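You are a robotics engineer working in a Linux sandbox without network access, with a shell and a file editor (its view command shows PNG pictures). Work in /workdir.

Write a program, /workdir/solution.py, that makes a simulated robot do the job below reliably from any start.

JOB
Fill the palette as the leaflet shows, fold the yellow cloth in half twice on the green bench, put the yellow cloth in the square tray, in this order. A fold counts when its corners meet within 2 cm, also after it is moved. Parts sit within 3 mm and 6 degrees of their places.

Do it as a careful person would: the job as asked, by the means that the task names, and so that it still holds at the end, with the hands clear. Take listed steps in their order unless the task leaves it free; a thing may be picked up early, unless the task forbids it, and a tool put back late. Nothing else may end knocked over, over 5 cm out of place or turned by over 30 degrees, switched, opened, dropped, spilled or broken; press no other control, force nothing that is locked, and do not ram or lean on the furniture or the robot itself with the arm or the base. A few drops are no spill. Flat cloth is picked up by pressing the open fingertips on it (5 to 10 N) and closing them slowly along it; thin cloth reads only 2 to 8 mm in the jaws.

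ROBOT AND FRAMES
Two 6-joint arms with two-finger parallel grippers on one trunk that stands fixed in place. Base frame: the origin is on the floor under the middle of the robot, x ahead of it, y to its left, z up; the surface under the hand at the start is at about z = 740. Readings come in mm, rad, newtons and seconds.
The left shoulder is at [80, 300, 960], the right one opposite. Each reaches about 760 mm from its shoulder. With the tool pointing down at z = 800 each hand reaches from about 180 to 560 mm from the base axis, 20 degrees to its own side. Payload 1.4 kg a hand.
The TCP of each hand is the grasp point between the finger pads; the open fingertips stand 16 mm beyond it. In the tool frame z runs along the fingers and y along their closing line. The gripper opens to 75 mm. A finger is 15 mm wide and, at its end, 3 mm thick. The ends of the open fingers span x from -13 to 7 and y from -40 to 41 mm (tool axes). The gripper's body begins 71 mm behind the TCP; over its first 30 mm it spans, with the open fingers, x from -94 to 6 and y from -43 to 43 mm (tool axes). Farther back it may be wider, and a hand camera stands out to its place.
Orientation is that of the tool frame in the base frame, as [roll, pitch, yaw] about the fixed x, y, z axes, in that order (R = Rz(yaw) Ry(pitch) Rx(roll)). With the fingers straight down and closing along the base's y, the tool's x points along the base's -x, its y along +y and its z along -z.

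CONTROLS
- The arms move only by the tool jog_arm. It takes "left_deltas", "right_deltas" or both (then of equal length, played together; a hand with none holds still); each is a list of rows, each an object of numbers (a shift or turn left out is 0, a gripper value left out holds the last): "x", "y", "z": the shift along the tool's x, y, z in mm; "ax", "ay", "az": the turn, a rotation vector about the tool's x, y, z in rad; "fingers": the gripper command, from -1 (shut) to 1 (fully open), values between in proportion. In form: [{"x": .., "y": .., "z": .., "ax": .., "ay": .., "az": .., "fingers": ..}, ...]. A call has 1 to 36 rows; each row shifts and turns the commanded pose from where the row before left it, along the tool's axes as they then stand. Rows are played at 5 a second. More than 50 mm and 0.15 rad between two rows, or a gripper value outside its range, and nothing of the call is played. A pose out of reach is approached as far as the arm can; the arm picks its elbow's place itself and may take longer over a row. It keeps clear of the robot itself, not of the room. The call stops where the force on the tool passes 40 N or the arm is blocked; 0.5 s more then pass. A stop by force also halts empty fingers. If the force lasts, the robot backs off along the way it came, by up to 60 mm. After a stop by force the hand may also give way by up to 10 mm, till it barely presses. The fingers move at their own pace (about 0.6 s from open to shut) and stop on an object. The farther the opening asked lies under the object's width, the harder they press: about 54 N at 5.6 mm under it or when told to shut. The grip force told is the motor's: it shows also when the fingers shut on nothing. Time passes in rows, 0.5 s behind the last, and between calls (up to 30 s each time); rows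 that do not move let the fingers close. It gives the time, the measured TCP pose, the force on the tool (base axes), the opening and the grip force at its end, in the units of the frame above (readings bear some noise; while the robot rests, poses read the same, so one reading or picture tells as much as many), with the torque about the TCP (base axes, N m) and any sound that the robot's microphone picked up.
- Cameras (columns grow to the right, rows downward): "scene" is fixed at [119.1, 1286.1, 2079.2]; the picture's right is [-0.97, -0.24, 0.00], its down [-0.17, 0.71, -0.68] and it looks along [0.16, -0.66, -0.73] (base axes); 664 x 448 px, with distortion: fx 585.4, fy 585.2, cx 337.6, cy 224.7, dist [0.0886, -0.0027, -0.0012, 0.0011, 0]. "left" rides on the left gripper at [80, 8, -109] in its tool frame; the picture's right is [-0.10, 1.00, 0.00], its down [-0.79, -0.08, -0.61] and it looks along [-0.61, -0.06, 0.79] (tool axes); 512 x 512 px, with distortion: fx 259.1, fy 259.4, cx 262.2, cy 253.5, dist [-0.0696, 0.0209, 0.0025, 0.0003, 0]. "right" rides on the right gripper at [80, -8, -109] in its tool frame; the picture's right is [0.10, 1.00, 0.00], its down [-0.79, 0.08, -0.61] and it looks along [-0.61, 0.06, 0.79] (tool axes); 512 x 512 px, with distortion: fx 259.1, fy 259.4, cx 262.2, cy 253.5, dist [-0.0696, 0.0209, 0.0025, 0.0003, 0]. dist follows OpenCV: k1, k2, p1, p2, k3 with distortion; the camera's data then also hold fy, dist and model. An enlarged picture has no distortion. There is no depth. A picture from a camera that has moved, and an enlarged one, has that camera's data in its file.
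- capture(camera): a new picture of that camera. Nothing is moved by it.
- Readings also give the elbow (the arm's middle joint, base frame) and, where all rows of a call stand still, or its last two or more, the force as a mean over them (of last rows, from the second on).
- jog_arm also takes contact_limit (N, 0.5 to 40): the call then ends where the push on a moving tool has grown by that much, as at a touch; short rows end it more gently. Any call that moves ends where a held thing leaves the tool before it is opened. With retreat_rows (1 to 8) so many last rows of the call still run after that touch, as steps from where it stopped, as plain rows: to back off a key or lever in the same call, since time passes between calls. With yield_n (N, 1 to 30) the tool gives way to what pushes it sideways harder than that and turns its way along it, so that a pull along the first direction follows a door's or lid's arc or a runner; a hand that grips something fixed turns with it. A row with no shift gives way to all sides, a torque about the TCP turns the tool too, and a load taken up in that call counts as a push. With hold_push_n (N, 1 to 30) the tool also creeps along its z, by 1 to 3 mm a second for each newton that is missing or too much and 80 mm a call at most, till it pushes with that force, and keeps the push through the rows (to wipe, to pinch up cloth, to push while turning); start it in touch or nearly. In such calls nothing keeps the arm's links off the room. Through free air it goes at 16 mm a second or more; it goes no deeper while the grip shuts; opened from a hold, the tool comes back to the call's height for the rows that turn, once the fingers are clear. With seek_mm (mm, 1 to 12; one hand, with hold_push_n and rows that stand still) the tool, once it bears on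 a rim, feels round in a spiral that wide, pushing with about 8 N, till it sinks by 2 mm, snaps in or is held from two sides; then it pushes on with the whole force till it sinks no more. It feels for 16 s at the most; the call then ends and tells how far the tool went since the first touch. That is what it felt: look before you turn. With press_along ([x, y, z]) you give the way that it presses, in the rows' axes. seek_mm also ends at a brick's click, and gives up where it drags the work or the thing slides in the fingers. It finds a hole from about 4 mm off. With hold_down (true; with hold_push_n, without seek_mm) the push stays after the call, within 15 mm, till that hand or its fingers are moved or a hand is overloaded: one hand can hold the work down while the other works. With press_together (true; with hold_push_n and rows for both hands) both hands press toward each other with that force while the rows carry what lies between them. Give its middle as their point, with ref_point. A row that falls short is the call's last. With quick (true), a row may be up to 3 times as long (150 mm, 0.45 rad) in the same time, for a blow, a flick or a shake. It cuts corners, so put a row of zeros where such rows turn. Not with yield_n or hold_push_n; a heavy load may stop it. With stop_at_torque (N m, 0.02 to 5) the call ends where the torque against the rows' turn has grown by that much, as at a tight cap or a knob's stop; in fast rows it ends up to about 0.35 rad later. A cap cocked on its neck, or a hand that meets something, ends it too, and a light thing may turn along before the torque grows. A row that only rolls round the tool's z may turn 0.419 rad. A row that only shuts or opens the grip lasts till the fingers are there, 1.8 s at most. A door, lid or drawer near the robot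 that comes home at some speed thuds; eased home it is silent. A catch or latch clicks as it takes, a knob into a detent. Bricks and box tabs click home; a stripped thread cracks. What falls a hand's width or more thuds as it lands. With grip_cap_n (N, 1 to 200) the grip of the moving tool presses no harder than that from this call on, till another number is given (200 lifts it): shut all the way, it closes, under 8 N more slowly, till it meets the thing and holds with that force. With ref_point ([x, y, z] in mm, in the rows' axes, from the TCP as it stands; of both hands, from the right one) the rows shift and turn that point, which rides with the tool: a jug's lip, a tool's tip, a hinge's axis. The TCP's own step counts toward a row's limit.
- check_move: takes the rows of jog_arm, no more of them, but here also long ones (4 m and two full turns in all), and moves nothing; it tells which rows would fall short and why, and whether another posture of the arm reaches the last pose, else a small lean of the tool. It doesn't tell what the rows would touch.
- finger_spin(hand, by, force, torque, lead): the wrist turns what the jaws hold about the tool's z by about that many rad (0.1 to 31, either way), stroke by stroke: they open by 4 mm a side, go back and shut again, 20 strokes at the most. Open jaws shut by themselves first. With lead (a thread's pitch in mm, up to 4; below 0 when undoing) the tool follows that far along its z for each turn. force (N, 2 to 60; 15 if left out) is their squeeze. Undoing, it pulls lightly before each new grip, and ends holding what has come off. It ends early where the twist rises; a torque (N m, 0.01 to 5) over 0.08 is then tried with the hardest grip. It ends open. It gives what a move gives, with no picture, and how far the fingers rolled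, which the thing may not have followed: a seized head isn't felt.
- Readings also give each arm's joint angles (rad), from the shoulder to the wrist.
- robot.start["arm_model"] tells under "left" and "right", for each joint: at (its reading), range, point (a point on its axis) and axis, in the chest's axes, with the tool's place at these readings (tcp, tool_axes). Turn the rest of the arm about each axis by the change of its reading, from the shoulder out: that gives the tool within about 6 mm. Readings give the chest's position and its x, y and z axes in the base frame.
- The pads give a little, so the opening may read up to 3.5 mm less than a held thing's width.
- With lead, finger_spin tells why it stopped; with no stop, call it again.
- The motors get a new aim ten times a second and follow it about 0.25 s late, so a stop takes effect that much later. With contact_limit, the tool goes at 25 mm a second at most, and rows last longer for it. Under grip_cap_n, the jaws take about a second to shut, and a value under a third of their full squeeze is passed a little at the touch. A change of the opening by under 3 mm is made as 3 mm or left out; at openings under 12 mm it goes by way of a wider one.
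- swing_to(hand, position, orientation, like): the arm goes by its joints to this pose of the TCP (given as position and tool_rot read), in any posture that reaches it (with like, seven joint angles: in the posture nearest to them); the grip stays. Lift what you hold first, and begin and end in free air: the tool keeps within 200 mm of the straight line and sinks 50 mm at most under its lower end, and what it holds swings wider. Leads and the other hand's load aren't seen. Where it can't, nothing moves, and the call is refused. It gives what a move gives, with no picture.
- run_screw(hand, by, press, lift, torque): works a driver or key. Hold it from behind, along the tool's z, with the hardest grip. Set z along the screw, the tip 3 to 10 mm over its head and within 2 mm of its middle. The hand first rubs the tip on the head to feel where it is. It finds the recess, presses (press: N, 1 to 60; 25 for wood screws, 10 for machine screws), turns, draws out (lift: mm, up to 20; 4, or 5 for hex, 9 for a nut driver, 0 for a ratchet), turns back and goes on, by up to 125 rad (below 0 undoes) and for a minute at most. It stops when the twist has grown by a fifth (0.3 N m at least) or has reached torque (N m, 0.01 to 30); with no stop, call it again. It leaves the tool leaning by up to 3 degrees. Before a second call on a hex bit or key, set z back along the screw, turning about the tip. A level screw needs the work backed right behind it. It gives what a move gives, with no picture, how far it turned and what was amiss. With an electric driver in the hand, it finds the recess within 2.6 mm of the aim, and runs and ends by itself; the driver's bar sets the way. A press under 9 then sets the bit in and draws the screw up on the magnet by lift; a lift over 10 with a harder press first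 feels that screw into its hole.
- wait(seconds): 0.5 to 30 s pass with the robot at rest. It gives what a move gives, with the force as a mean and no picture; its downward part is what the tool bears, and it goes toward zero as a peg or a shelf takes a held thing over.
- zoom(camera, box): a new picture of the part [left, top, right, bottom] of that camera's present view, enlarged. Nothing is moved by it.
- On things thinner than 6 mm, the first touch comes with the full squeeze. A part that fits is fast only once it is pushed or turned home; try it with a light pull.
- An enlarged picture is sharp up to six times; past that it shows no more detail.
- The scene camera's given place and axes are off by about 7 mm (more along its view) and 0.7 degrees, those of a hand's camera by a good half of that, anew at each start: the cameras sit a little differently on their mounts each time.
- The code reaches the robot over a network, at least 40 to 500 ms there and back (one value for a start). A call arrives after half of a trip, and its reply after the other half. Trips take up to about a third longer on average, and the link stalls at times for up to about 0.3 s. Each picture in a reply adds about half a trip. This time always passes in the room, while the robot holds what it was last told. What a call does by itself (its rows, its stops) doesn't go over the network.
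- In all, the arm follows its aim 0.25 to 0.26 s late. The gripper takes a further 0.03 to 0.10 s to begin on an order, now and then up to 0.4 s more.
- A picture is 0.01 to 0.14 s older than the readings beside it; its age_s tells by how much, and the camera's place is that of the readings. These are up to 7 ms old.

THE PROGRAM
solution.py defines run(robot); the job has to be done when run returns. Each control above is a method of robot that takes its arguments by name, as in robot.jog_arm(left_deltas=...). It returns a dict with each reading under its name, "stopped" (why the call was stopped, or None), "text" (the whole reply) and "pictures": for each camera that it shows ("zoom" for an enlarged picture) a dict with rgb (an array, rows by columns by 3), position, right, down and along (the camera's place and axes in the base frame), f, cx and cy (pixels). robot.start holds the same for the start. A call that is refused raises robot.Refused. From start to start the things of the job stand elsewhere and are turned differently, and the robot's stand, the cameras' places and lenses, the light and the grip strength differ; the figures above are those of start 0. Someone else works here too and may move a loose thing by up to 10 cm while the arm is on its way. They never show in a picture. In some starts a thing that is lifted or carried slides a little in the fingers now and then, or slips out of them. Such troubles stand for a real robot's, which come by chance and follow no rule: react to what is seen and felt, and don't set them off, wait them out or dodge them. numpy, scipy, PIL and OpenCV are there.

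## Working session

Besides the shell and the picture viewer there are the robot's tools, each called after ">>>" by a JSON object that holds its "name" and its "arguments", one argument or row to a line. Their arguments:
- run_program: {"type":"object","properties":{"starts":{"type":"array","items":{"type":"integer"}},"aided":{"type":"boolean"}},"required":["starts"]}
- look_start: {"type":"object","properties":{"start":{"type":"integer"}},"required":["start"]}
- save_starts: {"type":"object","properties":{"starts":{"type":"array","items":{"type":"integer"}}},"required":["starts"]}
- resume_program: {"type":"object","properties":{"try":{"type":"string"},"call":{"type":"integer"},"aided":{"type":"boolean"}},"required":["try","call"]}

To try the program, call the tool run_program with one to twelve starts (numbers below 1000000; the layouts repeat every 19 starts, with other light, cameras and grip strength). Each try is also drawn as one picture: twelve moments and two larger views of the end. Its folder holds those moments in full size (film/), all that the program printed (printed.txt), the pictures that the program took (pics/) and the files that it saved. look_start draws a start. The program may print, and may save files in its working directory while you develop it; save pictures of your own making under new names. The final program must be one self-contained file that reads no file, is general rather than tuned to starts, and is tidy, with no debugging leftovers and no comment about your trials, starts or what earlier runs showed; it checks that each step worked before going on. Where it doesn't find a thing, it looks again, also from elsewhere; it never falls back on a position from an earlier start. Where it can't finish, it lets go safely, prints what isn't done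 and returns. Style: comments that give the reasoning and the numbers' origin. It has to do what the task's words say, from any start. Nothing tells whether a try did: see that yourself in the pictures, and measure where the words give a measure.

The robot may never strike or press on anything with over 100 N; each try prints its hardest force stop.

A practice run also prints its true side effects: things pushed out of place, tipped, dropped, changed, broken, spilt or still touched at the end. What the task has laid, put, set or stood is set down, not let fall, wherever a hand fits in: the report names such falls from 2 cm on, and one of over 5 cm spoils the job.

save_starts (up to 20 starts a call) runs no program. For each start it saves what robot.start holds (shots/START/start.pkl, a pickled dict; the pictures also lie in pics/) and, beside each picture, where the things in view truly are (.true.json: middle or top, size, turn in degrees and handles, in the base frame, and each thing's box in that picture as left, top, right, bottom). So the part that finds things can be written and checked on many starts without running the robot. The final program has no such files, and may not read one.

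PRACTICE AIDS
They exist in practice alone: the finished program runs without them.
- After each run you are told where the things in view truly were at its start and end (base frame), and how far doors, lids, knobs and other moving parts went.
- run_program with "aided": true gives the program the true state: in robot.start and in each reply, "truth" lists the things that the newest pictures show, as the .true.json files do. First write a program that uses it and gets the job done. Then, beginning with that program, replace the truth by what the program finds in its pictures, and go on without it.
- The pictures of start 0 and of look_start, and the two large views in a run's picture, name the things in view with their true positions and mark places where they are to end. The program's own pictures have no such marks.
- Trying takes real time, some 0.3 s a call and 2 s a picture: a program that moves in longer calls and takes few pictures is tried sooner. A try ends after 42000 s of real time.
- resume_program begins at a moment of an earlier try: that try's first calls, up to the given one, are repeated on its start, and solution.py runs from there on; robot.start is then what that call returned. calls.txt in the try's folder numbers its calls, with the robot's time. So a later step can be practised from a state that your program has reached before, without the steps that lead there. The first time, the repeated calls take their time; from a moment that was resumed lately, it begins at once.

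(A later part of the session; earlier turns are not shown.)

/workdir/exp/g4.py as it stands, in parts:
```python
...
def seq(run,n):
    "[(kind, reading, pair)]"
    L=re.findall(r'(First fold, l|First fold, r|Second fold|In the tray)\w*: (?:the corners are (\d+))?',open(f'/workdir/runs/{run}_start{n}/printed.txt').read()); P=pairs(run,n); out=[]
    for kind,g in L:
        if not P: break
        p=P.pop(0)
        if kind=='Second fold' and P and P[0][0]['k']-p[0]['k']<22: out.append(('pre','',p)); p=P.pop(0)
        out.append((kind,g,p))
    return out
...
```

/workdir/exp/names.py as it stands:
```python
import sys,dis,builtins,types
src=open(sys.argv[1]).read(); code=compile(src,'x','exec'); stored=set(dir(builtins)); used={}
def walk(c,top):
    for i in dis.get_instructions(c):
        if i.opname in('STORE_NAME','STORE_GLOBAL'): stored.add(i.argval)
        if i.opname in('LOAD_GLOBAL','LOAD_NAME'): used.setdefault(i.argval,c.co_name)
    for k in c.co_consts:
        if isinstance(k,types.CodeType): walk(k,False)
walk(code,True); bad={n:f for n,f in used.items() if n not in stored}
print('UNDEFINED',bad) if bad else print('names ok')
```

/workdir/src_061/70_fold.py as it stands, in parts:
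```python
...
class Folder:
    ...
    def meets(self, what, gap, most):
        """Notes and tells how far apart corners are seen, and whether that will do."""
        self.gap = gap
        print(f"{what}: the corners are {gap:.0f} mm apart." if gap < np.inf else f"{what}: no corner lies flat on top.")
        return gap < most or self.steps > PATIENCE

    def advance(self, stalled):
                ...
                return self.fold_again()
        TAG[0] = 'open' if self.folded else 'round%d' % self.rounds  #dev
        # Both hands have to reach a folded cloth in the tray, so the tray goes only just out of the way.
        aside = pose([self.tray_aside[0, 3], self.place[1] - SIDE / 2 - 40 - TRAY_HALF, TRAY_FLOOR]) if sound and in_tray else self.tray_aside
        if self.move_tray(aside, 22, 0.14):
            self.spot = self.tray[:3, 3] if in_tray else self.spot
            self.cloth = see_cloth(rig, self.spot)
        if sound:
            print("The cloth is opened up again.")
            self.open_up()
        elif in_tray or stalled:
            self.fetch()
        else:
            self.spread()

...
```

```bash
cd /workdir; cat exp/e43.py exp/dev3.py mk3.sh; cat exp/t9.py
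```

```text
# the real loop; after a success the cloth is undone and folded again
LIMIT[:]=[5000,25,3000]
def main(rig,pal):
    F=ready(rig,pal); mishaps=0; force=[False]; g=F.gap_at
    F.gap_at=lambda *a: 999 if force[0] else g(*a)
    while True:
        try:
            force[0]&=F.folded
            if F.advance(mishaps%4==3): STORY.append('\n DONE true %.0f real %d\n'%(gaps_true()[-1],time.time()-T0)); force[0]=True
            mishaps=0
        except Disturbed as e: trouble(e); mishaps+=1; F.put_down()


# ---- dev helpers
import pickle,time,os,traceback
np.set_printoptions(precision=1,suppress=True,linewidth=200)
LOG=[]; TAG=['']; _D=dict(centre=[0,0,0],yaw=0,tilt=0,own_corners=[[0,0,0]]*4,lies_open=0,top_z=0); TRUTH={k:dict(_D) for k in ('yellow cloth','square tray','china palette','no paint')}; LIMIT=[6000,60,6500]; TROUBLES=[0]; T0=time.time()
class Spy:
    def __init__(s,robot): s.r=robot; s.start=robot.start; s.Refused=robot.Refused; s.time=robot.start.get('time',0); s.note(robot.start); s.last=robot.start
    def note(s,r):
        for t in r.get('truth') or []:
            if 'centre' in t: TRUTH[t['name']]=t
        s.time=r.get('time',s.time); s.last=r
        if 'time' in r: s.reading=r
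    def __getattr__(s,n):
        f=getattr(s.r,n)
        def g(**k):
            s.calls=s.__dict__.get('calls',0)+1
            if s.time-s.start.get('time',0)>LIMIT[0] or time.time()-T0>LIMIT[2]: raise KeyboardInterrupt('watchdog time')
            if TROUBLES[0]>LIMIT[1]: raise KeyboardInterrupt('watchdog troubles')
            r=f(**k); s.note(r)
            if 'time' in r and 'yellow cloth' in TRUTH: print(s.calls,TAG[0],r['time'],r['left_position'],r['right_position'],r['left_gripper_width'],r['right_gripper_width'],r['left_ft_force'][2],r['right_ft_force'][2],TRUTH['yellow cloth']['own_corners'],file=open('trace.txt','a'))
            odd=[x for x in r if len(x)>22 and 'joint' not in x and 'times' not in x]
            if odd or r.get('stopped'): note('  call',s.calls,n,r.get('stopped'),[(x,r[x]) for x in odd])
            return r
        return g
_look=Rig.look
def look(self,arm,*a):
    v=_look(self,arm,*a)
    LOG.append(dict(cam=arm.name,tag=TAG[0],pic=dict(rgb=v.rgb,f=v.focal[0],fy=v.focal[1],cx=v.centre[0],cy=v.centre[1],dist=v.dist),read=v.read,width=v.width,errors=arm.errors.copy(),given=arm.given_mount,wb=arm.white_balance,
        truth={k:dict(t) for k,t in TRUTH.items()},time=self.robot.time,call=self.robot.__dict__.get('calls',0),poses={a.name:a.pose for a in self.arms},widths={a.name:a.width for a in self.arms}))
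    v.index=len(LOG)-1
    return v
Rig.look=look
class Jpg:
    def __init__(s,a): s.b=cv2.imencode('.jpg',np.ascontiguousarray(a),[cv2.IMWRITE_JPEG_QUALITY,93,cv2.IMWRITE_JPEG_SAMPLING_FACTOR,cv2.IMWRITE_JPEG_SAMPLING_FACTOR_444])[1]
    def __reduce__(s): return cv2.imdecode,(s.b,1)
def save(**k): pickle.dump([dict(l,pic=dict(l['pic'],rgb=Jpg(l['pic']['rgb']))) for l in LOG],open('log.pkl','wb')); pickle.dump(k,open('state.pkl','wb'))
def true_pose(name):
    t=TRUTH[name]; return pose(t['centre'],rot_z(t['yaw']*DEG))
START=int(os.path.basename(os.getcwd()).split('start')[-1].split('_')[0]) if 'start' in os.path.basename(os.getcwd()) else -1
def scene(rig,box=None,tag=None):
    p=(rig.robot.capture(camera='scene')['pictures']['scene'] if box is None else rig.robot.zoom(camera='scene',box=box)['pictures']['zoom'])
    LOG.append(dict(cam='scene',tag=tag or TAG[0],pic=p,truth={k:dict(t) for k,t in TRUTH.items()},time=rig.robot.time,call=rig.robot.calls))
def scene_at(rig,p,size=500,tag=None):
    c=rig.robot.start['pictures']['scene']
    q=apply(inverse(camera_pose(c)),p); u=q[:2]/q[2]*c['f']+[c['cx'],c['cy']]; h=size/2/q[2]*c['f']
    u=np.clip(u,h,[664-h,448-h]); scene(rig,[int(u[0]-h),int(u[1]-h),int(u[0]+h),int(u[1]+h)],tag)
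def own(): return np.array(TRUTH['yellow cloth']['own_corners'])
STATE={}
def note(*a):
    TROUBLES[0]+=str(a[0]).startswith('TROUBLE'); print(*a,file=open('notes.txt','a'))
def pan_errs(pans):
    o=[]
    for p in pans:
        tn=min([k for k in TRUTH if 'paint' in k],key=lambda k:norm(p.middle-TRUTH[k]['centre'])); u=TRUTH[tn]
        o.append(f"{p.hue}/{tn.split()[0]} {p.middle-u['centre']} {np.arccos(p.pose[2,2])/DEG:.0f}/{u['tilt']} {p.shade:.2f}")
    return o
def report(tag):
    C=own(); t=TRUTH['yellow cloth']; D=sorted(norm(C[i]-C[j]) for i in range(4) for j in range(i))
    note(tag,C.astype(int).tolist(),'d',np.round(D).astype(int),t['lies_open'],t['top_z'])
    return D
IDX=[0,1,2,3]
_report=report
def report(tag):
    C=own()
    if tag=='  back':
        o=np.argsort(C[:,2]); h,t=sorted(o[:2],key=lambda i:-C[i,1]),sorted(o[2:],key=lambda i:-C[i,1]); IDX[:]=[h[0],t[0],t[1],h[1]]
    if not IDX or TAG[0].startswith('round'): return _report(tag)
    C=C[IDX]; t=TRUTH['yellow cloth']; D=sorted(norm(C[i]-C[j]) for i in range(4) for j in range(i)); I=lambda v:np.round(v).astype(int).tolist()
    if D[-1]>200: note(tag,'L1',I(C[0]),'2-1',I(C[1]-C[0]),'| L4',I(C[3]),'3-4',I(C[2]-C[3]),'d',I([norm(C[1]-C[0]),norm(C[2]-C[3])]),'top',t['top_z'],'log',len(LOG))
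    else: note(tag,'L1',I(C[0]),'2',I(C[1]-C[0]),'3',I(C[2]-C[0]),'4',I(C[3]-C[0]),'max',I(D[-1]),'top',t['top_z'],'log',len(LOG))
    return D
def trouble(e): note('TROUBLE',e,[(f.name,f.lineno) for f in traceback.extract_tb(e.__traceback__)][1:])
def DEV_HELD(arm): return apply(inverse(arm.pose),own()[IDX][2:]).round().astype(int).tolist()

STORY=[]
def gaps_true():
    C=own(); return sorted(norm(C[i]-C[j]) for i in range(4) for j in range(i))
def DEV_GAP(gaps):
    D=gaps_true(); report('   true'); STORY.append('%s[%s|%d]'%(TAG[0][:2],'/'.join('%.0f'%g for g in gaps),D[-1] if D[-1]<150 else D[1]))
def DEV_SEEN(F):
    c=F.cloth; f=c.frame(); TAG[0]='round' if not F.folded else 'look'; report('SEEN'); TAG[0]='look'
    note('  area %.2f'%(c.area/SIDE**2),c.whole,norm(f-np.roll(f,1,0)),'call',F.rig.robot.calls,'log',len(LOG),'t',F.rig.robot.time,'real',round(time.time()-T0))
    for k in c.corners: note('    ',k.point[:2],'h %.0f doubt %.1f true %.0f'%(k.height,k.doubt,norm(own()[:,:2]-k.point[:2]).min()))
def _mark(cls,name,letter):
    f=getattr(cls,name)
    def g(*a,**k):
        STORY.append(letter)
        try: return f(*a,**k)
        except Disturbed: STORY.append('!'); raise
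    setattr(cls,name,g)
for _n,_l in (('spread','s'),('fetch','fetch'),('open_up','open'),('fold_once','F1'),('fold_again','F2'),('put_in_tray','T')): _mark(Folder,_n,_l)
_plan=Folder.plan_room
def _plan_room(F): STORY.append('pans(t%d,r%d,tr%d)'%(F.rig.robot.time,time.time()-T0,TROUBLES[0])); _plan(F)
Folder.plan_room=_plan_room
def setup(robot,fresh=False):
    "rig with the calibration cached for this start"
    robot=Spy(robot); f=f'/workdir/cal/{START}.pkl'
    if os.path.exists(f) and not fresh:
        c=pickle.load(open(f,'rb'))
        if 'left' not in robot.start.get('pictures',{}) or 'right' not in robot.start['pictures']:
            robot.start=dict(robot.wait(seconds=.5)); robot.start['pictures']={n:dict(p,rgb=np.zeros((512,512,3),'u1')) for n,p in c['pics'].items()}
        rig=Rig(robot)
        for a in rig.arms: a.given_mount=c[a.name]['given']; a.set_errors(c[a.name]['errors']); a.white_balance=c[a.name]['wb']
        return rig,c['pal']
    rig=Rig(robot); TAG[0]='cal'; pal=calibrate(rig)
    pics={n:{k:v for k,v in robot.start['pictures'][n].items() if k!='rgb'} for n in ('left','right')}
    c={a.name:dict(given=a.given_mount,errors=a.errors,wb=a.white_balance) for a in rig.arms}|dict(pal=pal,pics=pics)
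    pickle.dump(c,open('cal.pkl','wb'))
    try: pickle.dump(c,open(f,'wb'))
    except Exception as e: print('cannot cache',e)
    return rig,pal
def dev_clear(F):
    "carries pans that lie in the cloth's place onto the palette"
    rig=F.rig; a=rig.left; k=0
    for n,t in list(TRUTH.items()):
        if 'paint pan' not in n or t['centre'][1]>F.place[1]+SIDE/2+32 or F.bench.grid.sample(F.bench.to_cloth,np.array([t['centre']]))[0]<1 or t['centre'][1]>F.palette[1,3]-112 and t['centre'][1]>F.place[1]+SIDE/2+20: continue
        p=np.array(t['centre'],float); T=stance(F.bench,a,at_height(p,max(744,t['foot_top_z'][1]-12)),t['yaw']*DEG)
        if T is None: continue
        rig.move(a,above(a,BENCH+70),above(a,BENCH+70,T),shifted(T,UP*25),opening=42); rig.play({a:[T]},step=15); rig.fingers([a],0)
        rig.play({a:[above(a,BENCH+70),leaning(a,apply(F.palette,[-60+45*(k%3),25-50*(k//3),0])*[1,1,0]+UP*(BENCH+70),0),leaning(a,apply(F.palette,[-60+45*(k%3),25-50*(k//3),0])*[1,1,0]+UP*(BENCH+24),0)]}); rig.fingers([a],45); k+=1
    rig.move(a,above(a)); note('cleared',k)

RNG=np.random.default_rng(START+1000*int(os.path.basename(os.getcwd())[:3]) if START>=0 else 0)
def say(tag):
    "true corner offsets into the story"
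    C=own()[IDX]; I=lambda v:','.join('%d'%round(x) for x in v); D=gaps_true(); report(tag)
    STORY.append('\n %s '%tag+('%s | %s'%(I(C[1]-C[0]),I(C[2]-C[3])) if D[-1]>150 else '%s | %s | %s = %d'%(I(C[1]-C[0]),I(C[2]-C[0]),I(C[3]-C[0]),D[-1])))
def ready(rig,pal):
    F=Folder(rig,pal); F.plan_room(); dev_clear(F); end=apply(pal,PALETTE_CORNERS)[:,1].min(); by=RIGHTMOST+SIDE/2+ROOM+4-end
    if by>9:
        G=Filler(rig,pal); G.bench=F.bench
        def chk(): 
            rig.move(rig.left,above(rig.left)); rig.robot.capture(camera='scene'); t=TRUTH['china palette']; t=t if t['centre'][0] else dict(centre=pal[:3,3]+[0,by,0],yaw=heading(pal[:3,0])/DEG); d=wrap(2*(t['yaw']*DEG-heading(pal[:3,0])))/2
            G.palette=pose(at_height(t['centre'],PALETTE_TOP),rot_z(d)@pal[:3,:3])
        G.check_palette=chk; G.slide_palette(pal[1,3]+by); F.palette=G.palette; F.plan_room()
    F.move_tray(F.tray_aside,22,.14); return F
def until(F,done,rounds):
    for _ in range(rounds):
        if done(): return True
        try: F.advance(False)
        except Disturbed as e: trouble(e); F.put_down()
    return done()
def run(robot):
    rig=None
    try:
        rig,pal=setup(robot); main(rig,pal)
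    except (Exception,KeyboardInterrupt) as e:
        tb=traceback.extract_tb(e.__traceback__); print('EXC',repr(e)[:150],[(f.name,f.lineno) for f in tb][1:])
    finally:
        print(' '.join(STORY),'| real',round(time.time()-T0),file=open('story.txt','w')); save()
#!/bin/sh
# dev build of an experiment on the cloth
cd /workdir; cat src/[1-8]*.py exp/dev3.py "$@" > solution.py; python3 exp/names.py solution.py
"kinematic dry run of main(): t9.py START"
import sys,os,re; sys.path.insert(0,'/workdir/exp'); from fake import *
for n in map(int,sys.argv[1:]):
    os.makedirs(f'/tmp/f/099_start{n}',exist_ok=True); os.chdir(f'/tmp/f/099_start{n}'); os.system('rm -f *')
    G={}; exec(compile(open('/workdir/solution.py').read(),'solution.py','exec'),G); globals().update({k:v for k,v in G.items() if k not in('G','n')})
    fk=Fake(n,G); rig,pal=setup(fk); fk.rig=rig; LIMIT[:]=[900,100,1e5]
    L=pickle.load(open(f'/workdir/runs/053_start{n}/log.pkl','rb'))
    def mk(l):
        a=getattr(rig,l['cam']); r,w=a.read,a.width; a.read=l['read']; a.width=l['width']; v=View(l['pic'],a); a.read,a.width=r,w; return v
    B=Bench([mk(l) for l in L[:6]],pal); G['survey']=lambda *a:B; st=G['slide_tray']
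    def st2(r,b,t,g): o=fk.shut; fk.shut=6; st(r,b,t,g); fk.shut=o; G['find_tray']=lambda v:g; fk.poly=apply(g@inverse(t),fk.poly) if norm(fk.poly.mean(0)-t[:3,3])<50 else fk.poly
    G['slide_tray']=st2; G['outermost']=lambda v,p,*a:p; G['stacked_corners']=lambda v,c,o:np.array([c,c])
    def true(C): TRUTH['yellow cloth']=dict(TRUTH['yellow cloth'],own_corners=np.array(C).tolist())
    sq=lambda m,hx,hy,a=0:np.array([m+rot_z(a)@[x*hx,y*hy,0] for x,y in ((-1,-1),(1,-1),(1,1),(-1,1))])
    def after(name,g):
        f=getattr(Folder,name)
        def h(F,*a): r=f(F,*a); g(F); return r
        setattr(Folder,name,h)
    def flat(F): fk.poly=sq(F.place,154,154); true(fk.poly); fk.shut=2.2
    def half(F): fk.poly=sq(at_height([F.hem+67,F.place[1]-5],740),78,154); true(fk.poly[[3,3,0,0]]); fk.shut=4; IDX[:]=[0,1,2,3]
    def quarter(F): fk.poly=sq(at_height([F.hem+67,F.place[1]+67],740),78,82); fk.shut=4.5; true(fk.poly[[3,3,3,3]])
    def intray(F): fk.poly=sq(F.tray[:3,3],78,82); true(fk.poly[[3,3,3,3]])
    after('plan_room',flat); after('open_up',flat); tt=Folder.take_top
    def tt2(F,*a): fk.shut=2.2; return tt(F,*a)
    Folder.take_top=tt2
    after('fold_once',half); after('fold_again',quarter); after('put_in_tray',intray)
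    gaps={}
    def watch():
        g=-(sum(extents(a,a.true_of(fk.T[a.name])) for a in rig.arms)).min(); gaps[TAG[0]]=min(gaps.get(TAG[0],999),round(g))
    fk.watch=watch
    if os.environ.get('BAD'):
        q=[int(x) for x in os.environ['BAD'].split(',')]; G['stacked_corners']=lambda v,c,o:np.array([c,c+[(q.pop(0) if q else 0),0,0]])
    try: main(rig,pal)
    except BaseException as e: print('EXC',repr(e),[(x.name,x.lineno) for x in traceback.extract_tb(e.__traceback__)][1:])
    print(n,round(fk.t),gaps,' '.join(STORY).replace('\n',';')[:600]); sys.stdout.flush(); os.system(r'grep -h "TROUB\|TOP\|^room" notes.txt | cut -c1-200')
```

```bash
cd /workdir; sed -n 285,368p src_056/70_fold.py; sed -n 510,527p src_056/70_fold.py; for s in 2 6 9 10 14 19 21 25 28 38 44 47; do echo "== $s"; cat runs/060_start$s/story.txt | cut -c1-400; done | head -150
```

```text
        """Lays all of the hanging cloth down, and lets go; a far hem is kept within easy reach."""
        hem = self.place[0] - SIDE / 2 if way > 0 else min(self.place[0] + SIDE / 2, 565)
        self.swing(half, hem, way, (190, 150), (250, 65))
        self.carry(half, (hem + way * 280, 30), step=30)
        report('  laid')  #dev
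        self.used = [tips_of(arm.pose) for arm in self.rig.arms]
        self.let_go(self.rig.arms)

    def peel(self, arm, length):
        """Draws the held near corner up and outward, till the edge that showed as `length` has unrolled; takes its other corner."""
        rig, other, start = self.rig, self.rig.other(arm), at_height(tips_of(arm.pose), BENCH)
        out = np.clip(2 * (SIDE - length) - 55, 50, 170)  # a fold rolls half as far as its upper layer goes

        def draw(*stations):
            rig.move(arm, *[arm.within_reach(on_tips(start + [x, arm.side * y, up], hand_down(-arm.side * 1.27, lean)))
                            for x, y, up, lean in stations], step=25)

        draw((10, 0, 70, 0.15))
        for out in (out, min(out + 50, 195)):
            # The last step lets the end of the edge sink back onto the bench.
            draw((35, out, 185, 0.3), (35, out + 40, 115, 0.35))
            guess = at_height(tips_of(arm.pose), BENCH) - [45, arm.side * 200, 0]
            rig.move(other, leaning(other, guess + [50, other.side * 60, 130], 0.0), opening=JAW)
            tips = [tip for tip in tips_in(rig.look(other, guess, 280)) if norm(tip.point - guess) < 110 and tip.inward @ level(arm.side * np.pi / 4) > 0.5]
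            report('  peeled'); note('   guess', guess, [(tip.point, round(tip.doubt, 1)) for tip in tips], 'log', len(LOG) - 1); scene_at(rig, guess + [120, 0, 0], 550)  #dev
            tip = min(tips, key=lambda tip: tip.doubt, default=None)
            # An edge that hangs out in full ends 205 to 235 mm from the hand.
            if tip and (tip.doubt < 1.2 or norm(tip.point - tips_of(arm.pose)) > 205):
                break
        if tip:
            # The holding hand leans away, to make room for the other one.
            rig.move(arm, arm.within_reach(on_tips(tips_of(arm.pose), hand_down(-arm.side * 1.27, 0.6))), step=25)
        if tip is None or not self.take({other: Hold(End(at_height(tip.point, BENCH), tip.inward, 1, tip.doubt < 1.2), arm.side * np.pi / 4)}):
            raise Disturbed("no second corner comes out of the cloth")

    def take_edge(self):
        """If the cloth lies about open, takes its near edge or else its far one by the corners; gives the way to lay it, or None."""
        rig, frame = self.rig, self.cloth.frame()
        if self.cloth.area < 0.58 * SIDE ** 2:
            return None

        def corners_at(*points):
            corners = {arm: self.cloth.corner_near(point, 55) for arm, point in zip(rig.arms, points)}
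            corners = {arm: corner for arm, corner in corners.items() if corner and corner.doubt < 3 and self.is_fresh(corner.point)}
            return corners, corners[rig.right].point - corners[rig.left].point if len(corners) == 2 else unit(points[1] - points[0]) * 250

        def hold(arm, corner, inward, way):
            return Hold(End(corner.point, inward, 1, True, corner.height), way * arm.side * np.pi / 4)

        def take_both(corners, line, way):
            return self.take({arm: hold(arm, corner, level(heading(line) - way * (np.pi / 2 - arm.side * np.pi / 4)), way) for arm, corner in corners.items()})

        (near, line), (far, far_line) = corners_at(frame[3], frame[0]), corners_at(frame[2], frame[1])
        if abs(norm(line) - SIDE) < 20 and take_both(near, line, -1):
            return -1
        # Hung from its far corners, the cloth drops what is turned under at its near ones. The two means take turns.
        self.far_next = not self.far_next
        if self.far_next and norm(far_line) > 255 and take_both(far, far_line, 1):
            return 1
        # One side is rolled under or pleated. The end of that fold looks like a corner, but stands higher and grips thicker.
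        for arm in sorted(near, key=lambda arm: near[arm].height + 2 * near[arm].doubt):
            rig.move(rig.other(arm), above(rig.other(arm)), parked(rig.other(arm)))
            if self.take({arm: hold(arm, near[arm], near[arm].inward, -1)}):
                if arm.width < ONE_LAYER:
                    self.peel(arm, norm(line))
                    return -1
                self.let_go([arm])
        return None

    def spread(self):
        """Hangs the cloth up by two ends. If they are clean corners it is folded, else laid out."""
        self.rounds += 1
        way = self.take_edge() or next((way for holds, way in self.pairs()[:8] if self.take(holds)), None)
        if way is None:
            return self.fetch()
        clean = way < 0 and all(hold.end.flat and arm.width < ONE_LAYER for arm, hold in self.holds.items())
        x = self.hem if clean else self.place[0] - 100 * way
        half = self.hang(x)
        # An edge that falls short of its length has a pleat in one of the grips.
        if clean and half + np.mean([hold.aside for hold in self.holds.values()]) > SIDE / 2 - 10 and self.fold_once(half):
            return
        # Opposite corners are laid more than a side apart, so that they aren't taken together again.
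        self.lay_out(self.stretch(half, SIDE / 2 + 14, x), way)

        note('  GAP', arm.name, np.round(gaps), 'log', len(LOG) - 1); DEV_GAP(gaps)  #dev
        return min(gaps, default=np.inf)

    def open_up(self):
        """Turns the top layer back from the near left corner: first the second fold's, then the first one's.

        That leaves the hem's corners free, for the next try to begin with.
        """
        rig, arm, frame = self.rig, self.rig.left, self.cloth.frame()
        twice = frame[3, 1] - frame[0, 1] < 0.75 * SIDE
        rig.move(rig.right, parked(rig.right))
        site = self.take_top(arm, frame[3], np.pi / 2 if twice else 0.0, 2 * ONE_LAYER - 0.5 if twice else ONE_LAYER + 0.5)
        self.folded = twice
        way = np.array([0, -245.0, 0] if twice else [min(240, self.place[0] + SIDE / 2 - 10 - site[0]), -15, 0])
        self.trail(arm, *[(site + share * way, up) for share, up in ((0.2, 95), (0.53, 105), (0.82, 60), (1, 14))])

    # ---- the second fold, and the tray

== 2
pans(t0,r0,tr0) s s F1 
 fold1 5,4,1 | 1,18,2 ch[7/7|18] ch[14/13|18] F2 
 fold2 1,1,1 | 7,-4,6 | 21,-4,16 = 26 
 iron2 1,1,2 | 7,-4,8 | 18,3,14 = 23 st[21/20|23] open s F1 
 fold1 2,-6,3 | 7,8,3 ch[8/7|11] ch[26/27|11] open s ! s s ! s ! s fetch s ! s s s ! s s | real 3012
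== 6
pans(t0,r0,tr0) pans(t61,r68,tr0) s s F1 
 fold1 3,0,2 | 1,10,10 ch[1/1|14] ch[23/12|14] F2 
 fold2 1,-1,2 | 11,11,0 | 8,-5,11 = 19 
 iron2 1,0,2 | 7,12,0 | 3,-7,14 = 23 st[23/21|23] open s s ! s ! s s F1 
 fold1 14,-11,-2 | -26,32,-5 ch[28/14|41] ch[39/39|41] open s s s | real 3001
== 9
pans(t0,r0,tr0) s s F1 
 fold1 3,-1,8 | 2,15,2 ch[8/5|15] ch[16/12|15] F2 
 fold2 3,3,8 | 4,-7,8 | 9,-9,22 = 25 
 iron2 3,3,5 | 4,-6,5 | 6,-7,15 = 17 st[15/13|17] T 
 tray 3,2,4 | 6,-8,3 | 7,-7,13 = 16 in[16/10|16] 
 DONE true 16 real 1108
 open s ! s F1 s s F1 
 fold1 5,7,3 | 28,2,-4 ch[9/9|28] ch[15/16|28] F2 
 fold2 5,8,2 | 30,-6,13 | 1,-4,10 = 33 
 iron2 4,8,1 | 29,-3,10 | 0,-3,8 = 30 st[14/13|30] T 
 tray 2,4,2 | 29,-4,11 | -1,-10,9 = 31 in[17/16|31] 
 DONE true 31 real 2714
 open | real 3001
== 10
pans(t0,r0,tr0) pans(t62,r71,tr0) s s F1 ! ! s s F1 s s ! s s s F1 
 fold1 -18,14,9 | 24,7,0 ch[1/0|25] ch[18/17|25] F2 
 fold2 -20,12,7 | -12,-4,21 | -15,-8,30 = 34 
 iron2 -20,11,3 | -18,1,17 | -21,1,23 = 31 st[16/17|31] T 
 tray -7,-11,4 | -1,-21,19 | -7,-25,20 = 32 in[33/31|32] open s s | real 3003
== 14
pans(t0,r0,tr0) s s F1 
 fold1 47,0,-9 | 5,15,2 ch[34/38|47] open s F1 
 fold1 -3,3,3 | 20,4,2 ch[1/1|20] ch[35/38|20] open s s F1 s s s s s ! s | real 3002
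== 19
pans(t0,r0,tr0) pans(t72,r81,tr0) s s F1 
 fold1 4,4,3 | -3,5,0 ch[6/5|6] ch[37/7|6] F2 
 fold2 4,3,1 | -1,4,12 | 3,-26,19 = 34 
 iron2 4,3,1 | -3,4,12 | -2,-14,16 = 23 st[20/18|23] open s s ! s s s s F1 
 fold1 6,-13,2 | 3,-12,3 ch[22/15|14] ch[1/1|14] F2 
 fold2 6,-15,2 | 21,-19,12 | 1,-29,15 = 32 
 iron2 3,-13,4 | 1,-5,2 | -7,-27,8 = 29 | real 3000
== 21
pans(t0,r0,tr0) s s F1 
 fold1 5,2,-1 | 0,8,-1 ch[5/6|8] ch[7/7|8] F2 
 fold2 3,3,1 | 4,3,7 | 9,-6,8 = 13 
 iron2 4,3,1 | 4,3,5 | 5,-4,7 = 9 st[13/9|9] T 
 tray 2,2,1 | 2,2,6 | -1,-8,7 = 12 in[12/29|12] 
 DONE true 12 real 1102
 open s F1 
 fold1 -8,-1,2 | -25,8,8 ch[7/9|27] ch[24/24|27] F2 
 fold2 -10,-5,0 | -13,12,0 | 22,9,20 = 40 
 iron2 -10,-4,0 | -19,9,0 | 28,43,7 = 60 st[41/53|60] open s F1 
 fold1 5,3,2 | -2,10,8 ch[6/5|12] ch[34/12|12] F2 
 fold2 2,5,1 | 3,-1,7 | 1,0,13 = 13 
 iron2 2,4,1 | 4,0,7 | 2,0,12 = 12 st[10/8|12] T 
 tray 2,6,1 | 4,5,8 | 7,2,12 = 14 in[11/10|14] 
 DONE true 14 real 2863
 open | real 3001
== 25
pans(t0,r0,tr0) pans(t53,r60,tr0) s s F1 
 fold1 2,-4,3 | 2,18,-1 ch[6/5|18] ch[12/15|18] F2 
 fold2 0,-3,2 | 4,-15,4 | 3,-13,5 = 16 
 iron2 1,-3,2 | 6,-14,3 | 3,-13,5 = 15 st[14/15|15] T 
 tray 1,0,3 | 13,-20,4 | 8,-27,4 = 28 in[26/28|28] open s s ! s s s ! s s F1 
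 fold1 -1,-3,1 | -1,9,4 ch[6/5|9] ch[10/9|9] F2 
 fold2 -1,-3,1 | -4,-11,5 | -9,-18,5 = 20 
 iron2 0,-3,2 | -6,-5,9 | -11,-18,7 = 22 st[23/23|22] open | real 3001
== 28
pans(t0,r0,tr0) s s F1 
 fold1 3,5,2 | 4,5,2 ch[6/6|6] ch[7/25|6] F2 
 fold2 1,6,0 | 7,-13,5 | 8,-14,15 = 25 
 iron2 1,6,0 | 8,-12,4 | 9,-10,14 = 22 st[22/22|22] open s s ! s s F1 
 fold1 6,1,17 | -9,8,-3 ch[18/16|18] ch[12/12|18] F2 
 fold2 4,5,10 | 3,-11,3 | 4,-14,5 = 19 
 iron2 3,5,10 | 3,-12,3 | 4,-14,5 = 19 st[15/14|19] T 
 tray 3,7,4 | 1,-8,3 | 3,-7,5 = 15 in[15/14|15] 
 DONE true 15 real 2558
 open s ! | real 3000
== 38
pans(t0,r0,tr0) pans(t55,r62,tr0) s s F1 
 fold1 -4,2,2 | 3,3,2 ch[1/1|4] ch[5/4|4] F2 
 fold2 -4,1,2 | -4,2,7 | -8,-9,9 = 15 
 iron2 -4,1,2 | -5,2,5 | -9,-8,6 = 13 st[12/11|13] T 
 tray -3,1,2 | -5,2,5 | -11,-8,5 = 14 in[15/12|14] 
 DONE true 14 real 1130
 open s ! s s F1 
 fold1 19,1,2 | 1,14,-1 ch[24/23|19] ch[20/22|19] F2 
 fold2 1,-5,2 | 1,-12,3 | -1,-3,14 = 14 
 iron2 2,-5,2 | 1,-10,2 | -1,-1,8 = 11 st[6/3|11] T 
 tray 1,-7,2 | 3,-4,2 | 0,-7,8 = 10 in[11/9|11] 
 DONE true 11 real 2745
 open | real 3002
== 44
pans(t0,r0,tr0) pans(t52,r59,tr0) s s F1 
 fold1 3,1,1 | 0,6,0 ch[3/1|6] ch[6/6|6] F2 
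 fold2 3,2,1 | 6,6,6 | 10,0,8 = 12 
 iron2 2,2,1 | 4,6,5 | 4,-1,7 = 8 st[10/10|8] T 
 tray 1,0,2 | 1,1,7 | -8,-14,5 = 17 in[18/17|17] 
 DONE true 18 real 1047
 open s ! s ! s s s s s s s s F1 
 fold1 33,10,1 | 1,10,-2 ch[24/22|34] ch[11/9|34] F2 | real 3004
== 47
pans(t0,r0,tr0) s s F1 
 fold1 1,5,5 | 1,8,2 ch[4/1|8] ch[35/8|8] F2 
 fold2 -2,3,1 | 2,8,5 | 0,-5,10 = 14 
 iron2 -2,3,1 | 1,8,6 | 0,-5,9 = 13 st[16/15|13] T 
 tray -2,-1,2 | -2,0,6 | -1,-13,9 = 15 in[17/12|15] 
 DONE true 16 real 1234
 open s s ! s ! s s s | real 3002
```

```bash
cd /workdir; for s in 100 101 102 103 104 105 106 107 108 109 110 111; do echo "== $s: $(cat runs/061_start$s/printed.txt | sed -e 's/Spreading the cloth, which covers \([0-9]*\)% of its size./s\1/' -e 's/the corners are //' -e 's/ mm apart.//' -e 's/First fold, /F1/' -e 's/Second fold/F2/' -e 's/The cloth is opened up again./OPEN/' -e 's/Looking again: .*/!/' -e 's/In the tray/T/' | tr '\n' ' ' | cut -c1-700)"; done
```

```text
== 100: The orange pan sits in its well. The yellow pan sits in its well. The purple pan sits in its well. The red pan sits in its well. The green pan sits in its well. The blue pan sits in its well. The black pan sits in its well. The brown pan sits in its well. s33 s102 F1left: 6 F1right: 14 F2: 11 T: 14 The job is done. 
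== 101: The orange pan sits in its well. The yellow pan sits in its well. The purple pan sits in its well. The red pan sits in its well. The green pan sits in its well. The blue pan sits in its well. The black pan sits in its well. The brown pan sits in its well. s27 ! s27 s32 s72 s64 s79 s100 F1left: 6 F1right: 12 F2: 14 T: 34 OPEN s82 s71 s81 s83 s93 s78 s81 s100 F1left: 6 F1right: 12 F2: 14 T: 13 The job is done. 
== 102: The orange pan sits in its well. The yellow pan sits in its well. The purple pan sits in its well. The red pan sits in its well. The green pan sits in its well. The blue pan sits in its well. The black pan sits in its well. The brown pan sits in its well. s29 s91 ! s92 s91 s101 F1left: 7 F1right: 18 F2: 14 T: 29 OPEN s24 s24 s29 s33 ! s36 s55 s84 s102 F1left: 5 F1right: 16 F2: 16 T: 24 OPEN s53 s68 s97 s96 s86 s91 ! s92 s91 s90 ! s87 s87 F1left: 17 F1right: 1 F2: 15 T: 17 The job is done. 
== 103: The orange pan sits in its well. The yellow pan sits in its well. The purple pan sits in its well. The red pan sits in its well. The green pan sits in its well. The blue pan sits in its well. The black pan sits in its well. The brown pan sits in its well. s23 s77 s43 ! s43 s51 s89 F1left: 9 F1right: 6 F2: 10 T: 10 The job is done. 
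== 104: The orange pan sits in its well. The yellow pan sits in its well. The purple pan sits in its well. The red pan sits in its well. The green pan sits in its well. The blue pan sits in its well. The black pan sits in its well. The brown pan sits in its well. s25 s91 F1left: 0 F1right: 7 F2: 26 OPEN s25 s35 s43 s39 s46 s69 s42 s75 s58 ! s58 s81 s99 F1left: 1 F1right: 27 OPEN s38 ! s38 s41 s48 s44 s68 s90 s102 s98 s79 s82 s82 s96 F1left: 12 F1right: 22 OPEN s39 s91 s104 F1left: 3 F1right: 1 F2: 17 T: 22 OPEN s36 s39 ! s39 s44 s40 s32 ! s31 s35 s83 F1left: 35 OPEN s46 ! s46 s92 ! s92 s88 s91 F1left: 8 F1right: 15 F2: 12 T: 0 The job is done. 
== 105: The orange pan sits in its well. The yellow pan sits in its well. The purple pan sits in its well. The red pan sits in its well. The green pan sits in its well. The blue pan sits in its well. The black pan sits in its well. The brown pan sits in its well. s25 s74 F1left: 1 F1right: 34 OPEN s64 F1left: 10 F1right: 13 F2: 2 T: 3 The job is done. 
== 106: The orange pan sits in its well. The yellow pan sits in its well. The purple pan sits in its well. The red pan sits in its well. The green pan sits in its well. ! The blue pan sits in its well. The black pan sits in its well. ! ! The brown pan sits in its well. s31 s89 F1left: 10 F1right: 37 OPEN s76 F1left: 4 F1right: 9 F2: 19 OPEN s93 F1left: 0 F1right: 2 F2: 18 T: 16 The job is done. 
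== 107: The orange pan sits in its well. The yellow pan sits in its well. The purple pan sits in its well. The red pan sits in its well. The green pan sits in its well. The blue pan sits in its well. The black pan sits in its well. The brown pan sits in its well. s26 s82 s70 s104 F1left: 8 F1right: 13 F2: 13 T: 4 The job is done. 
== 108: The orange pan sits in its well. The yellow pan sits in its well. The purple pan sits in its well. The red pan sits in its well. The green pan sits in its well. The blue pan sits in its well. The black pan sits in its well. The brown pan sits in its well. s27 s83 F1left: 9 F1right: 15 F2: 16 T: 22 OPEN s87 F1left: 20 OPEN s47 s38 ! s36 s33 s45 s71 s101 F1left: 1 F1right: 12 F2: 23 OPEN s97 s98 ! F1left: 1 F1right: 6 F2: 28 OPEN s42 s44 s63 s100 F1left: 7 F1right: 69 OPEN s86 ! s83 s87 F1left: 1 F1right: 18 ! F1left: 0 F1right: 42 OPEN s38 s29 s42 s45 s54 s64 s92 s96 F1left: 15 F1right: 18 F2: 17 T: 12 The job is done. 
== 109: The orange pan sits in its well. The yellow pan sits in its well. The purple pan sits in its well. The red pan sits in its well. The green pan sits in its well. The blue pan sits in its well. The black pan sits in its well. The brown pan sits in its well. s29 s88 F1left: 9 F1right: 15 F2: 14 T: 24 OPEN s94 F1left: 7 F1right: 6 F2: 21 OPEN s55 s102 F1left: 14 F1right: 38 OPEN s45 s33 s53 s52 s60 s48 s84 s88 ! s91 s101 F1left: 0 F1right: 19 F2: 19 T: 19 The job is done. 
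== 110: The orange pan sits in its well. The yellow pan sits in its well. The purple pan sits in its well. The red pan sits in its well. The green pan sits in its well. The blue pan sits in its well. The black pan sits in its well. The brown pan sits in its well. s39 s91 s92 s88 s86 ! s86 s60 s66 s91 F1left: 4 F1right: 23 OPEN s30 s31 s29 s29 ! s31 s24 s47 s57 s46 s59 s69 ! s70 s65 s69 s86 F1left: 36 OPEN s67 s95 s101 ! s99 F1left: 22 OPEN s27 s32 s44 s59 s58 s54 s65 s51 s91 s88 s90 F1left: 13 F1right: 8 F2: 16 T: 31 OPEN s29 s35 s43 s90 s77 F1left: 36 F1right: 4 F2: 8 T: 25 Not done: fold the cloth twice. 
== 111: The orange pan sits in its well. The yellow pan sits in its well. The purple pan sits in its well. The red pan sits in its well. The green pan sits in its well. The blue pan sits in its well. The black pan sits in its well. The brown pan sits in its well. s24 s60 s56 s103 F1left: 16 F1right: 16 F2: 31 OPEN s48 s47 s77 ! s77 s97 s102 s102 ! s98 s103 ! s98 s102 ! s98 s103 ! s98 s103 ! s102 s87 s79 s69 s69 s76 s66 s75 s57 s61 ! s61 s52 s51 s64 s76 s81 s89 ! s89 s75 s54 s67 s44 s59 s95 s95 s93 s96 ! s93 s92 s101 s89 s102 F1left: 4 F1right: 20 F2: 17 T: 17 The job is done. 
```

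```bash
cd /workdir; cat exp/h1.py; ls exp | tr '\n' ' '; cat exp/res2.py exp/rs.py 2>/dev/null | head -70; python3 exp/h1.py 060 tray 25 44 47 38 | cut -c1-170 | head -90
```

```text
"corner offsets call by call in a tagged step: h1.py RUN TAG starts"
import sys,re,numpy as np,ast
np.set_printoptions(precision=0,suppress=True,linewidth=200)
for s in sys.argv[3:]:
    rows=[]
    for l in open(f'/workdir/runs/{sys.argv[1]}_start{s}/trace.txt'):
        m=re.match(r'(\d+) (\S*) ([\d.]+) (\[.*?\]) (\[.*?\]) (\S+) (\S+) (\S+) (\S+) (\[.*\])',l); rows.append((int(m[1]),m[2],np.array(eval(m[4])),float(m[6]),float(m[8]),np.array(eval(m[10]))))
    last=None
    for i,(k,t,p,w,f,C) in enumerate(rows):
        if t!=sys.argv[2]: last=None; continue
        if last is None: o=np.argsort(C[:,2]); print('--',s)
        if last is None or abs(C-last).max()>1.5: C_=C[o]; print(k,p,w,f,'|',C_[0],*(C_[1:]-C_[0]).astype(int).tolist())
        last=C
an1.py an10.py an11.py an12.py an13.py an14.py an15.py an2.py an20.py an21.py an22.py an23.py an3.py an38.py an4.py an41.py an5.py an6.py an7.py an8.py an9.py base.py cal_004_start0.pkl cal_004_start9.pkl cl.py common.py corners.py cue.py dev.py dev2.py dev3.py e1.py e10.py e11.py e12.py e13.py e14.py e15.py e16.py e17.py e18.py e19.py e2.py e20.py e21.py e22.py e23.py e24.py e25.py e26.py e27.py e28.py e29.py e3.py e30.py e31.py e32.py e33.py e34.py e35.py e37.py e38.py e4.py e40.py e41.py e42.py e43.py e5.py e6.py e7.py e8.py e9.py endgap.py f1.py f2.py f2.sh fake.py g1.py g2.py g3.py g4.py g5.py g6.py gap.py h1.py ir.py k1.py last_solution.txt lay.pkl lay.py lay2.py names.py off.py old_60_026.txt old_70_fold_022.txt old_70_fold_023.txt old_70_fold_026.txt opens.py ortho.py p3.py pa.py pal_geo.py pans.pkl pans_dev.py pb.py pc.py pd.py pe.py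 pf.py pg.py planD.py pp.py q1.py res.py res2.py res3.py room2.py rounds.py rounds2.py rs.py sheet.py shove.txt show.py showtag.py showtray.py showtray2.py sight.pkl st.py st2.py t1.py t2.py t3.py t4.py t5.py t6.py t7.py t8.py t9.py tips0.py tips1.py tp.py tr.py tr2.py u.py u2.py v1.py v10.py v2.py v3.py v4.py v5.py v6.py v7.py v8.py v9.py ver.py vis.py vset.py w0.py w1.py w2.py w3.py def restore(rig,pal,run):
    "a Folder as it stood in an earlier run, with its second survey"
    import re
    global survey; F=Folder(rig,pal); L=pickle.load(open(f'/workdir/runs/{run}_start{START}/log.pkl','rb')); txt=open(f'/workdir/runs/{run}_start{START}/notes.txt').read()
    def mk(l):
        a=getattr(rig,l['cam']); r,w=a.read,a.width; a.read=l['read']; a.width=l['width']; v=View(l['pic'],a); a.read,a.width=r,w; return v
    n=txt.count('room ['); sv=survey; B=Bench([mk(l) for l in L[6*n-6:6*n]],pal); survey=lambda *a:B; TRUTH.update({k:v for k,v in L[6*n-1]['truth'].items() if k not in TRUTH}); F.make_room(); survey=sv
    F.tray_home=find_tray([mk(l) for l in L[:6]]); F.L=L; F.mk=mk
    return F
def DEV_LOOK(rig,arm): rig.look(arm,tips_of(arm.pose),130)
def restore(rig,pal,run,seen=-1):
    "a Folder as it was in an earlier run, with the cloth of its FOLD1 look"
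    import re
    d=f'/workdir/runs/{run}_start{START}'; L=pickle.load(open(d+'/log.pkl','rb')); txt=open(d+'/notes.txt').read()
    def mk(l):
        a=getattr(rig,l['cam']); r,w=a.read,a.width; a.read=l['read']; a.width=l['width']; v=View(l['pic'],a); a.read,a.width=r,w; return v
    ns=list(map(int,re.findall(r' log (\d+) t',txt.split('\nFOLD1')[0])))
    F=Folder(rig,pal); F.bench=Bench([mk(l) for l in L[ns[0]-10:ns[0]-4]],pal); F.tray=find_tray(F.bench.views); F.tray_home=find_tray([mk(l) for l in L[:6]])
    F.place=np.array(re.findall(r'room \[([^\]]*)\]',txt)[-1].split(),float); F.cloth=Cloth([mk(l) for l in L[ns[seen]-4:ns[seen]]])
    for k,v in L[ns[seen]-1]['truth'].items(): TRUTH.setdefault(k,v)
    return F
-- 25
292 [227. 516. 997.] 75.1 -1.3 | [296. 187. 741.] [1, -3, 2] [6, -14, 3] [3, -13, 5]
325 [392.  80. 756.] 10.7 17.7 | [298. 184. 741.] [1, -2, 2] [5, -14, 3] [2, -13, 5]
326 [385.  87. 764.] 10.0 0.4 | [297. 201. 741.] [0, -2, 2] [4, -14, 3] [0, -13, 5]
327 [ 430. -140.  776.] 9.6 0.5 | [339. -22. 746.] [0, 0, 3] [12, -20, 4] [8, -26, 4]
-- 44
280 [228. 518. 997.] 75.0 -0.9 | [289. 176. 741.] [2, 2, 1] [4, 6, 5] [4, -1, 7]
314 [369.  61. 756.] 8.5 17.6 | [289. 173. 741.] [1, 2, 1] [3, 5, 6] [2, -2, 7]
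315 [363.  70. 762.] 4.2 0.8 | [287. 186. 741.] [2, 2, 1] [4, 6, 6] [-3, -7, 7]
316 [ 375. -160.  776.] 4.0 1.4 | [301. -56. 746.] [0, 1, 2] [0, 1, 7] [-8, -14, 5]
317 [ 375. -162.  777.] 26.0 0.8 | [300. -54. 746.] [1, 0, 2] [1, 1, 7] [-8, -14, 5]
-- 47
266 [227. 515. 998.] 74.6 1.1 | [285. 173. 741.] [-2, 3, 1] [1, 8, 6] [0, -5, 9]
301 [386.  81. 758.] 3.9 18.4 | [280. 166. 741.] [-2, 3, 1] [0, 9, 6] [0, -8, 9]
302 [380.  89. 762.] 3.4 0.5 | [276. 176. 741.] [-2, 4, 1] [0, 9, 6] [0, -7, 9]
303 [ 446. -124.  774.] 3.4 0.5 | [350. -38. 747.] [-2, -1, 2] [-2, 0, 6] [-1, -13, 9]
-- 38
296 [227. 519. 997.] 74.8 1.0 | [287. 177. 741.] [-4, 1, 2] [-5, 2, 5] [-9, -8, 6]
332 [359.  63. 757.] 8.6 17.2 | [287. 173. 741.] [-4, 1, 2] [-5, 1, 6] [-8, -8, 8]
333 [356.  69. 763.] 6.6 0.6 | [293. 187. 741.] [-4, 1, 2] [-5, 2, 7] [-8, -7, 10]
334 [ 379. -162.  773.] 4.8 2.4 | [322. -53. 746.] [-3, 1, 2] [-5, 1, 7] [-9, -5, 9]
335 [ 380. -163.  774.] 25.6 0.3 | [322. -53. 746.] [-3, 2, 2] [-5, 2, 5] [-9, -5, 7]
336 [ 379. -159.  810.] 25.6 -1.0 | [322. -53. 746.] [-3, 1, 2] [-5, 2, 5] [-11, -8, 5]
-- 38
791 [225. 521. 999.] 74.8 -1.8 | [254. 170. 741.] [2, -5, 2] [1, -10, 2] [-1, -1, 8]
825 [349.  77. 757.] 4.4 17.9 | [258. 170. 741.] [1, -4, 2] [0, -8, 2] [-2, 0, 5]
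826 [340.  85. 764.] 4.2 -0.2 | [257. 184. 741.] [1, -4, 2] [0, -7, 2] [-2, 1, 2]
827 [ 400. -149.  773.] 4.2 -0.5 | [316. -57. 746.] [1, -7, 2] [2, -4, 3] [-2, -6, 8]
829 [ 400. -148.  814.] 26.2 -0.8 | [315. -57. 746.] [1, -7, 2] [3, -4, 2] [0, -7, 8]
```

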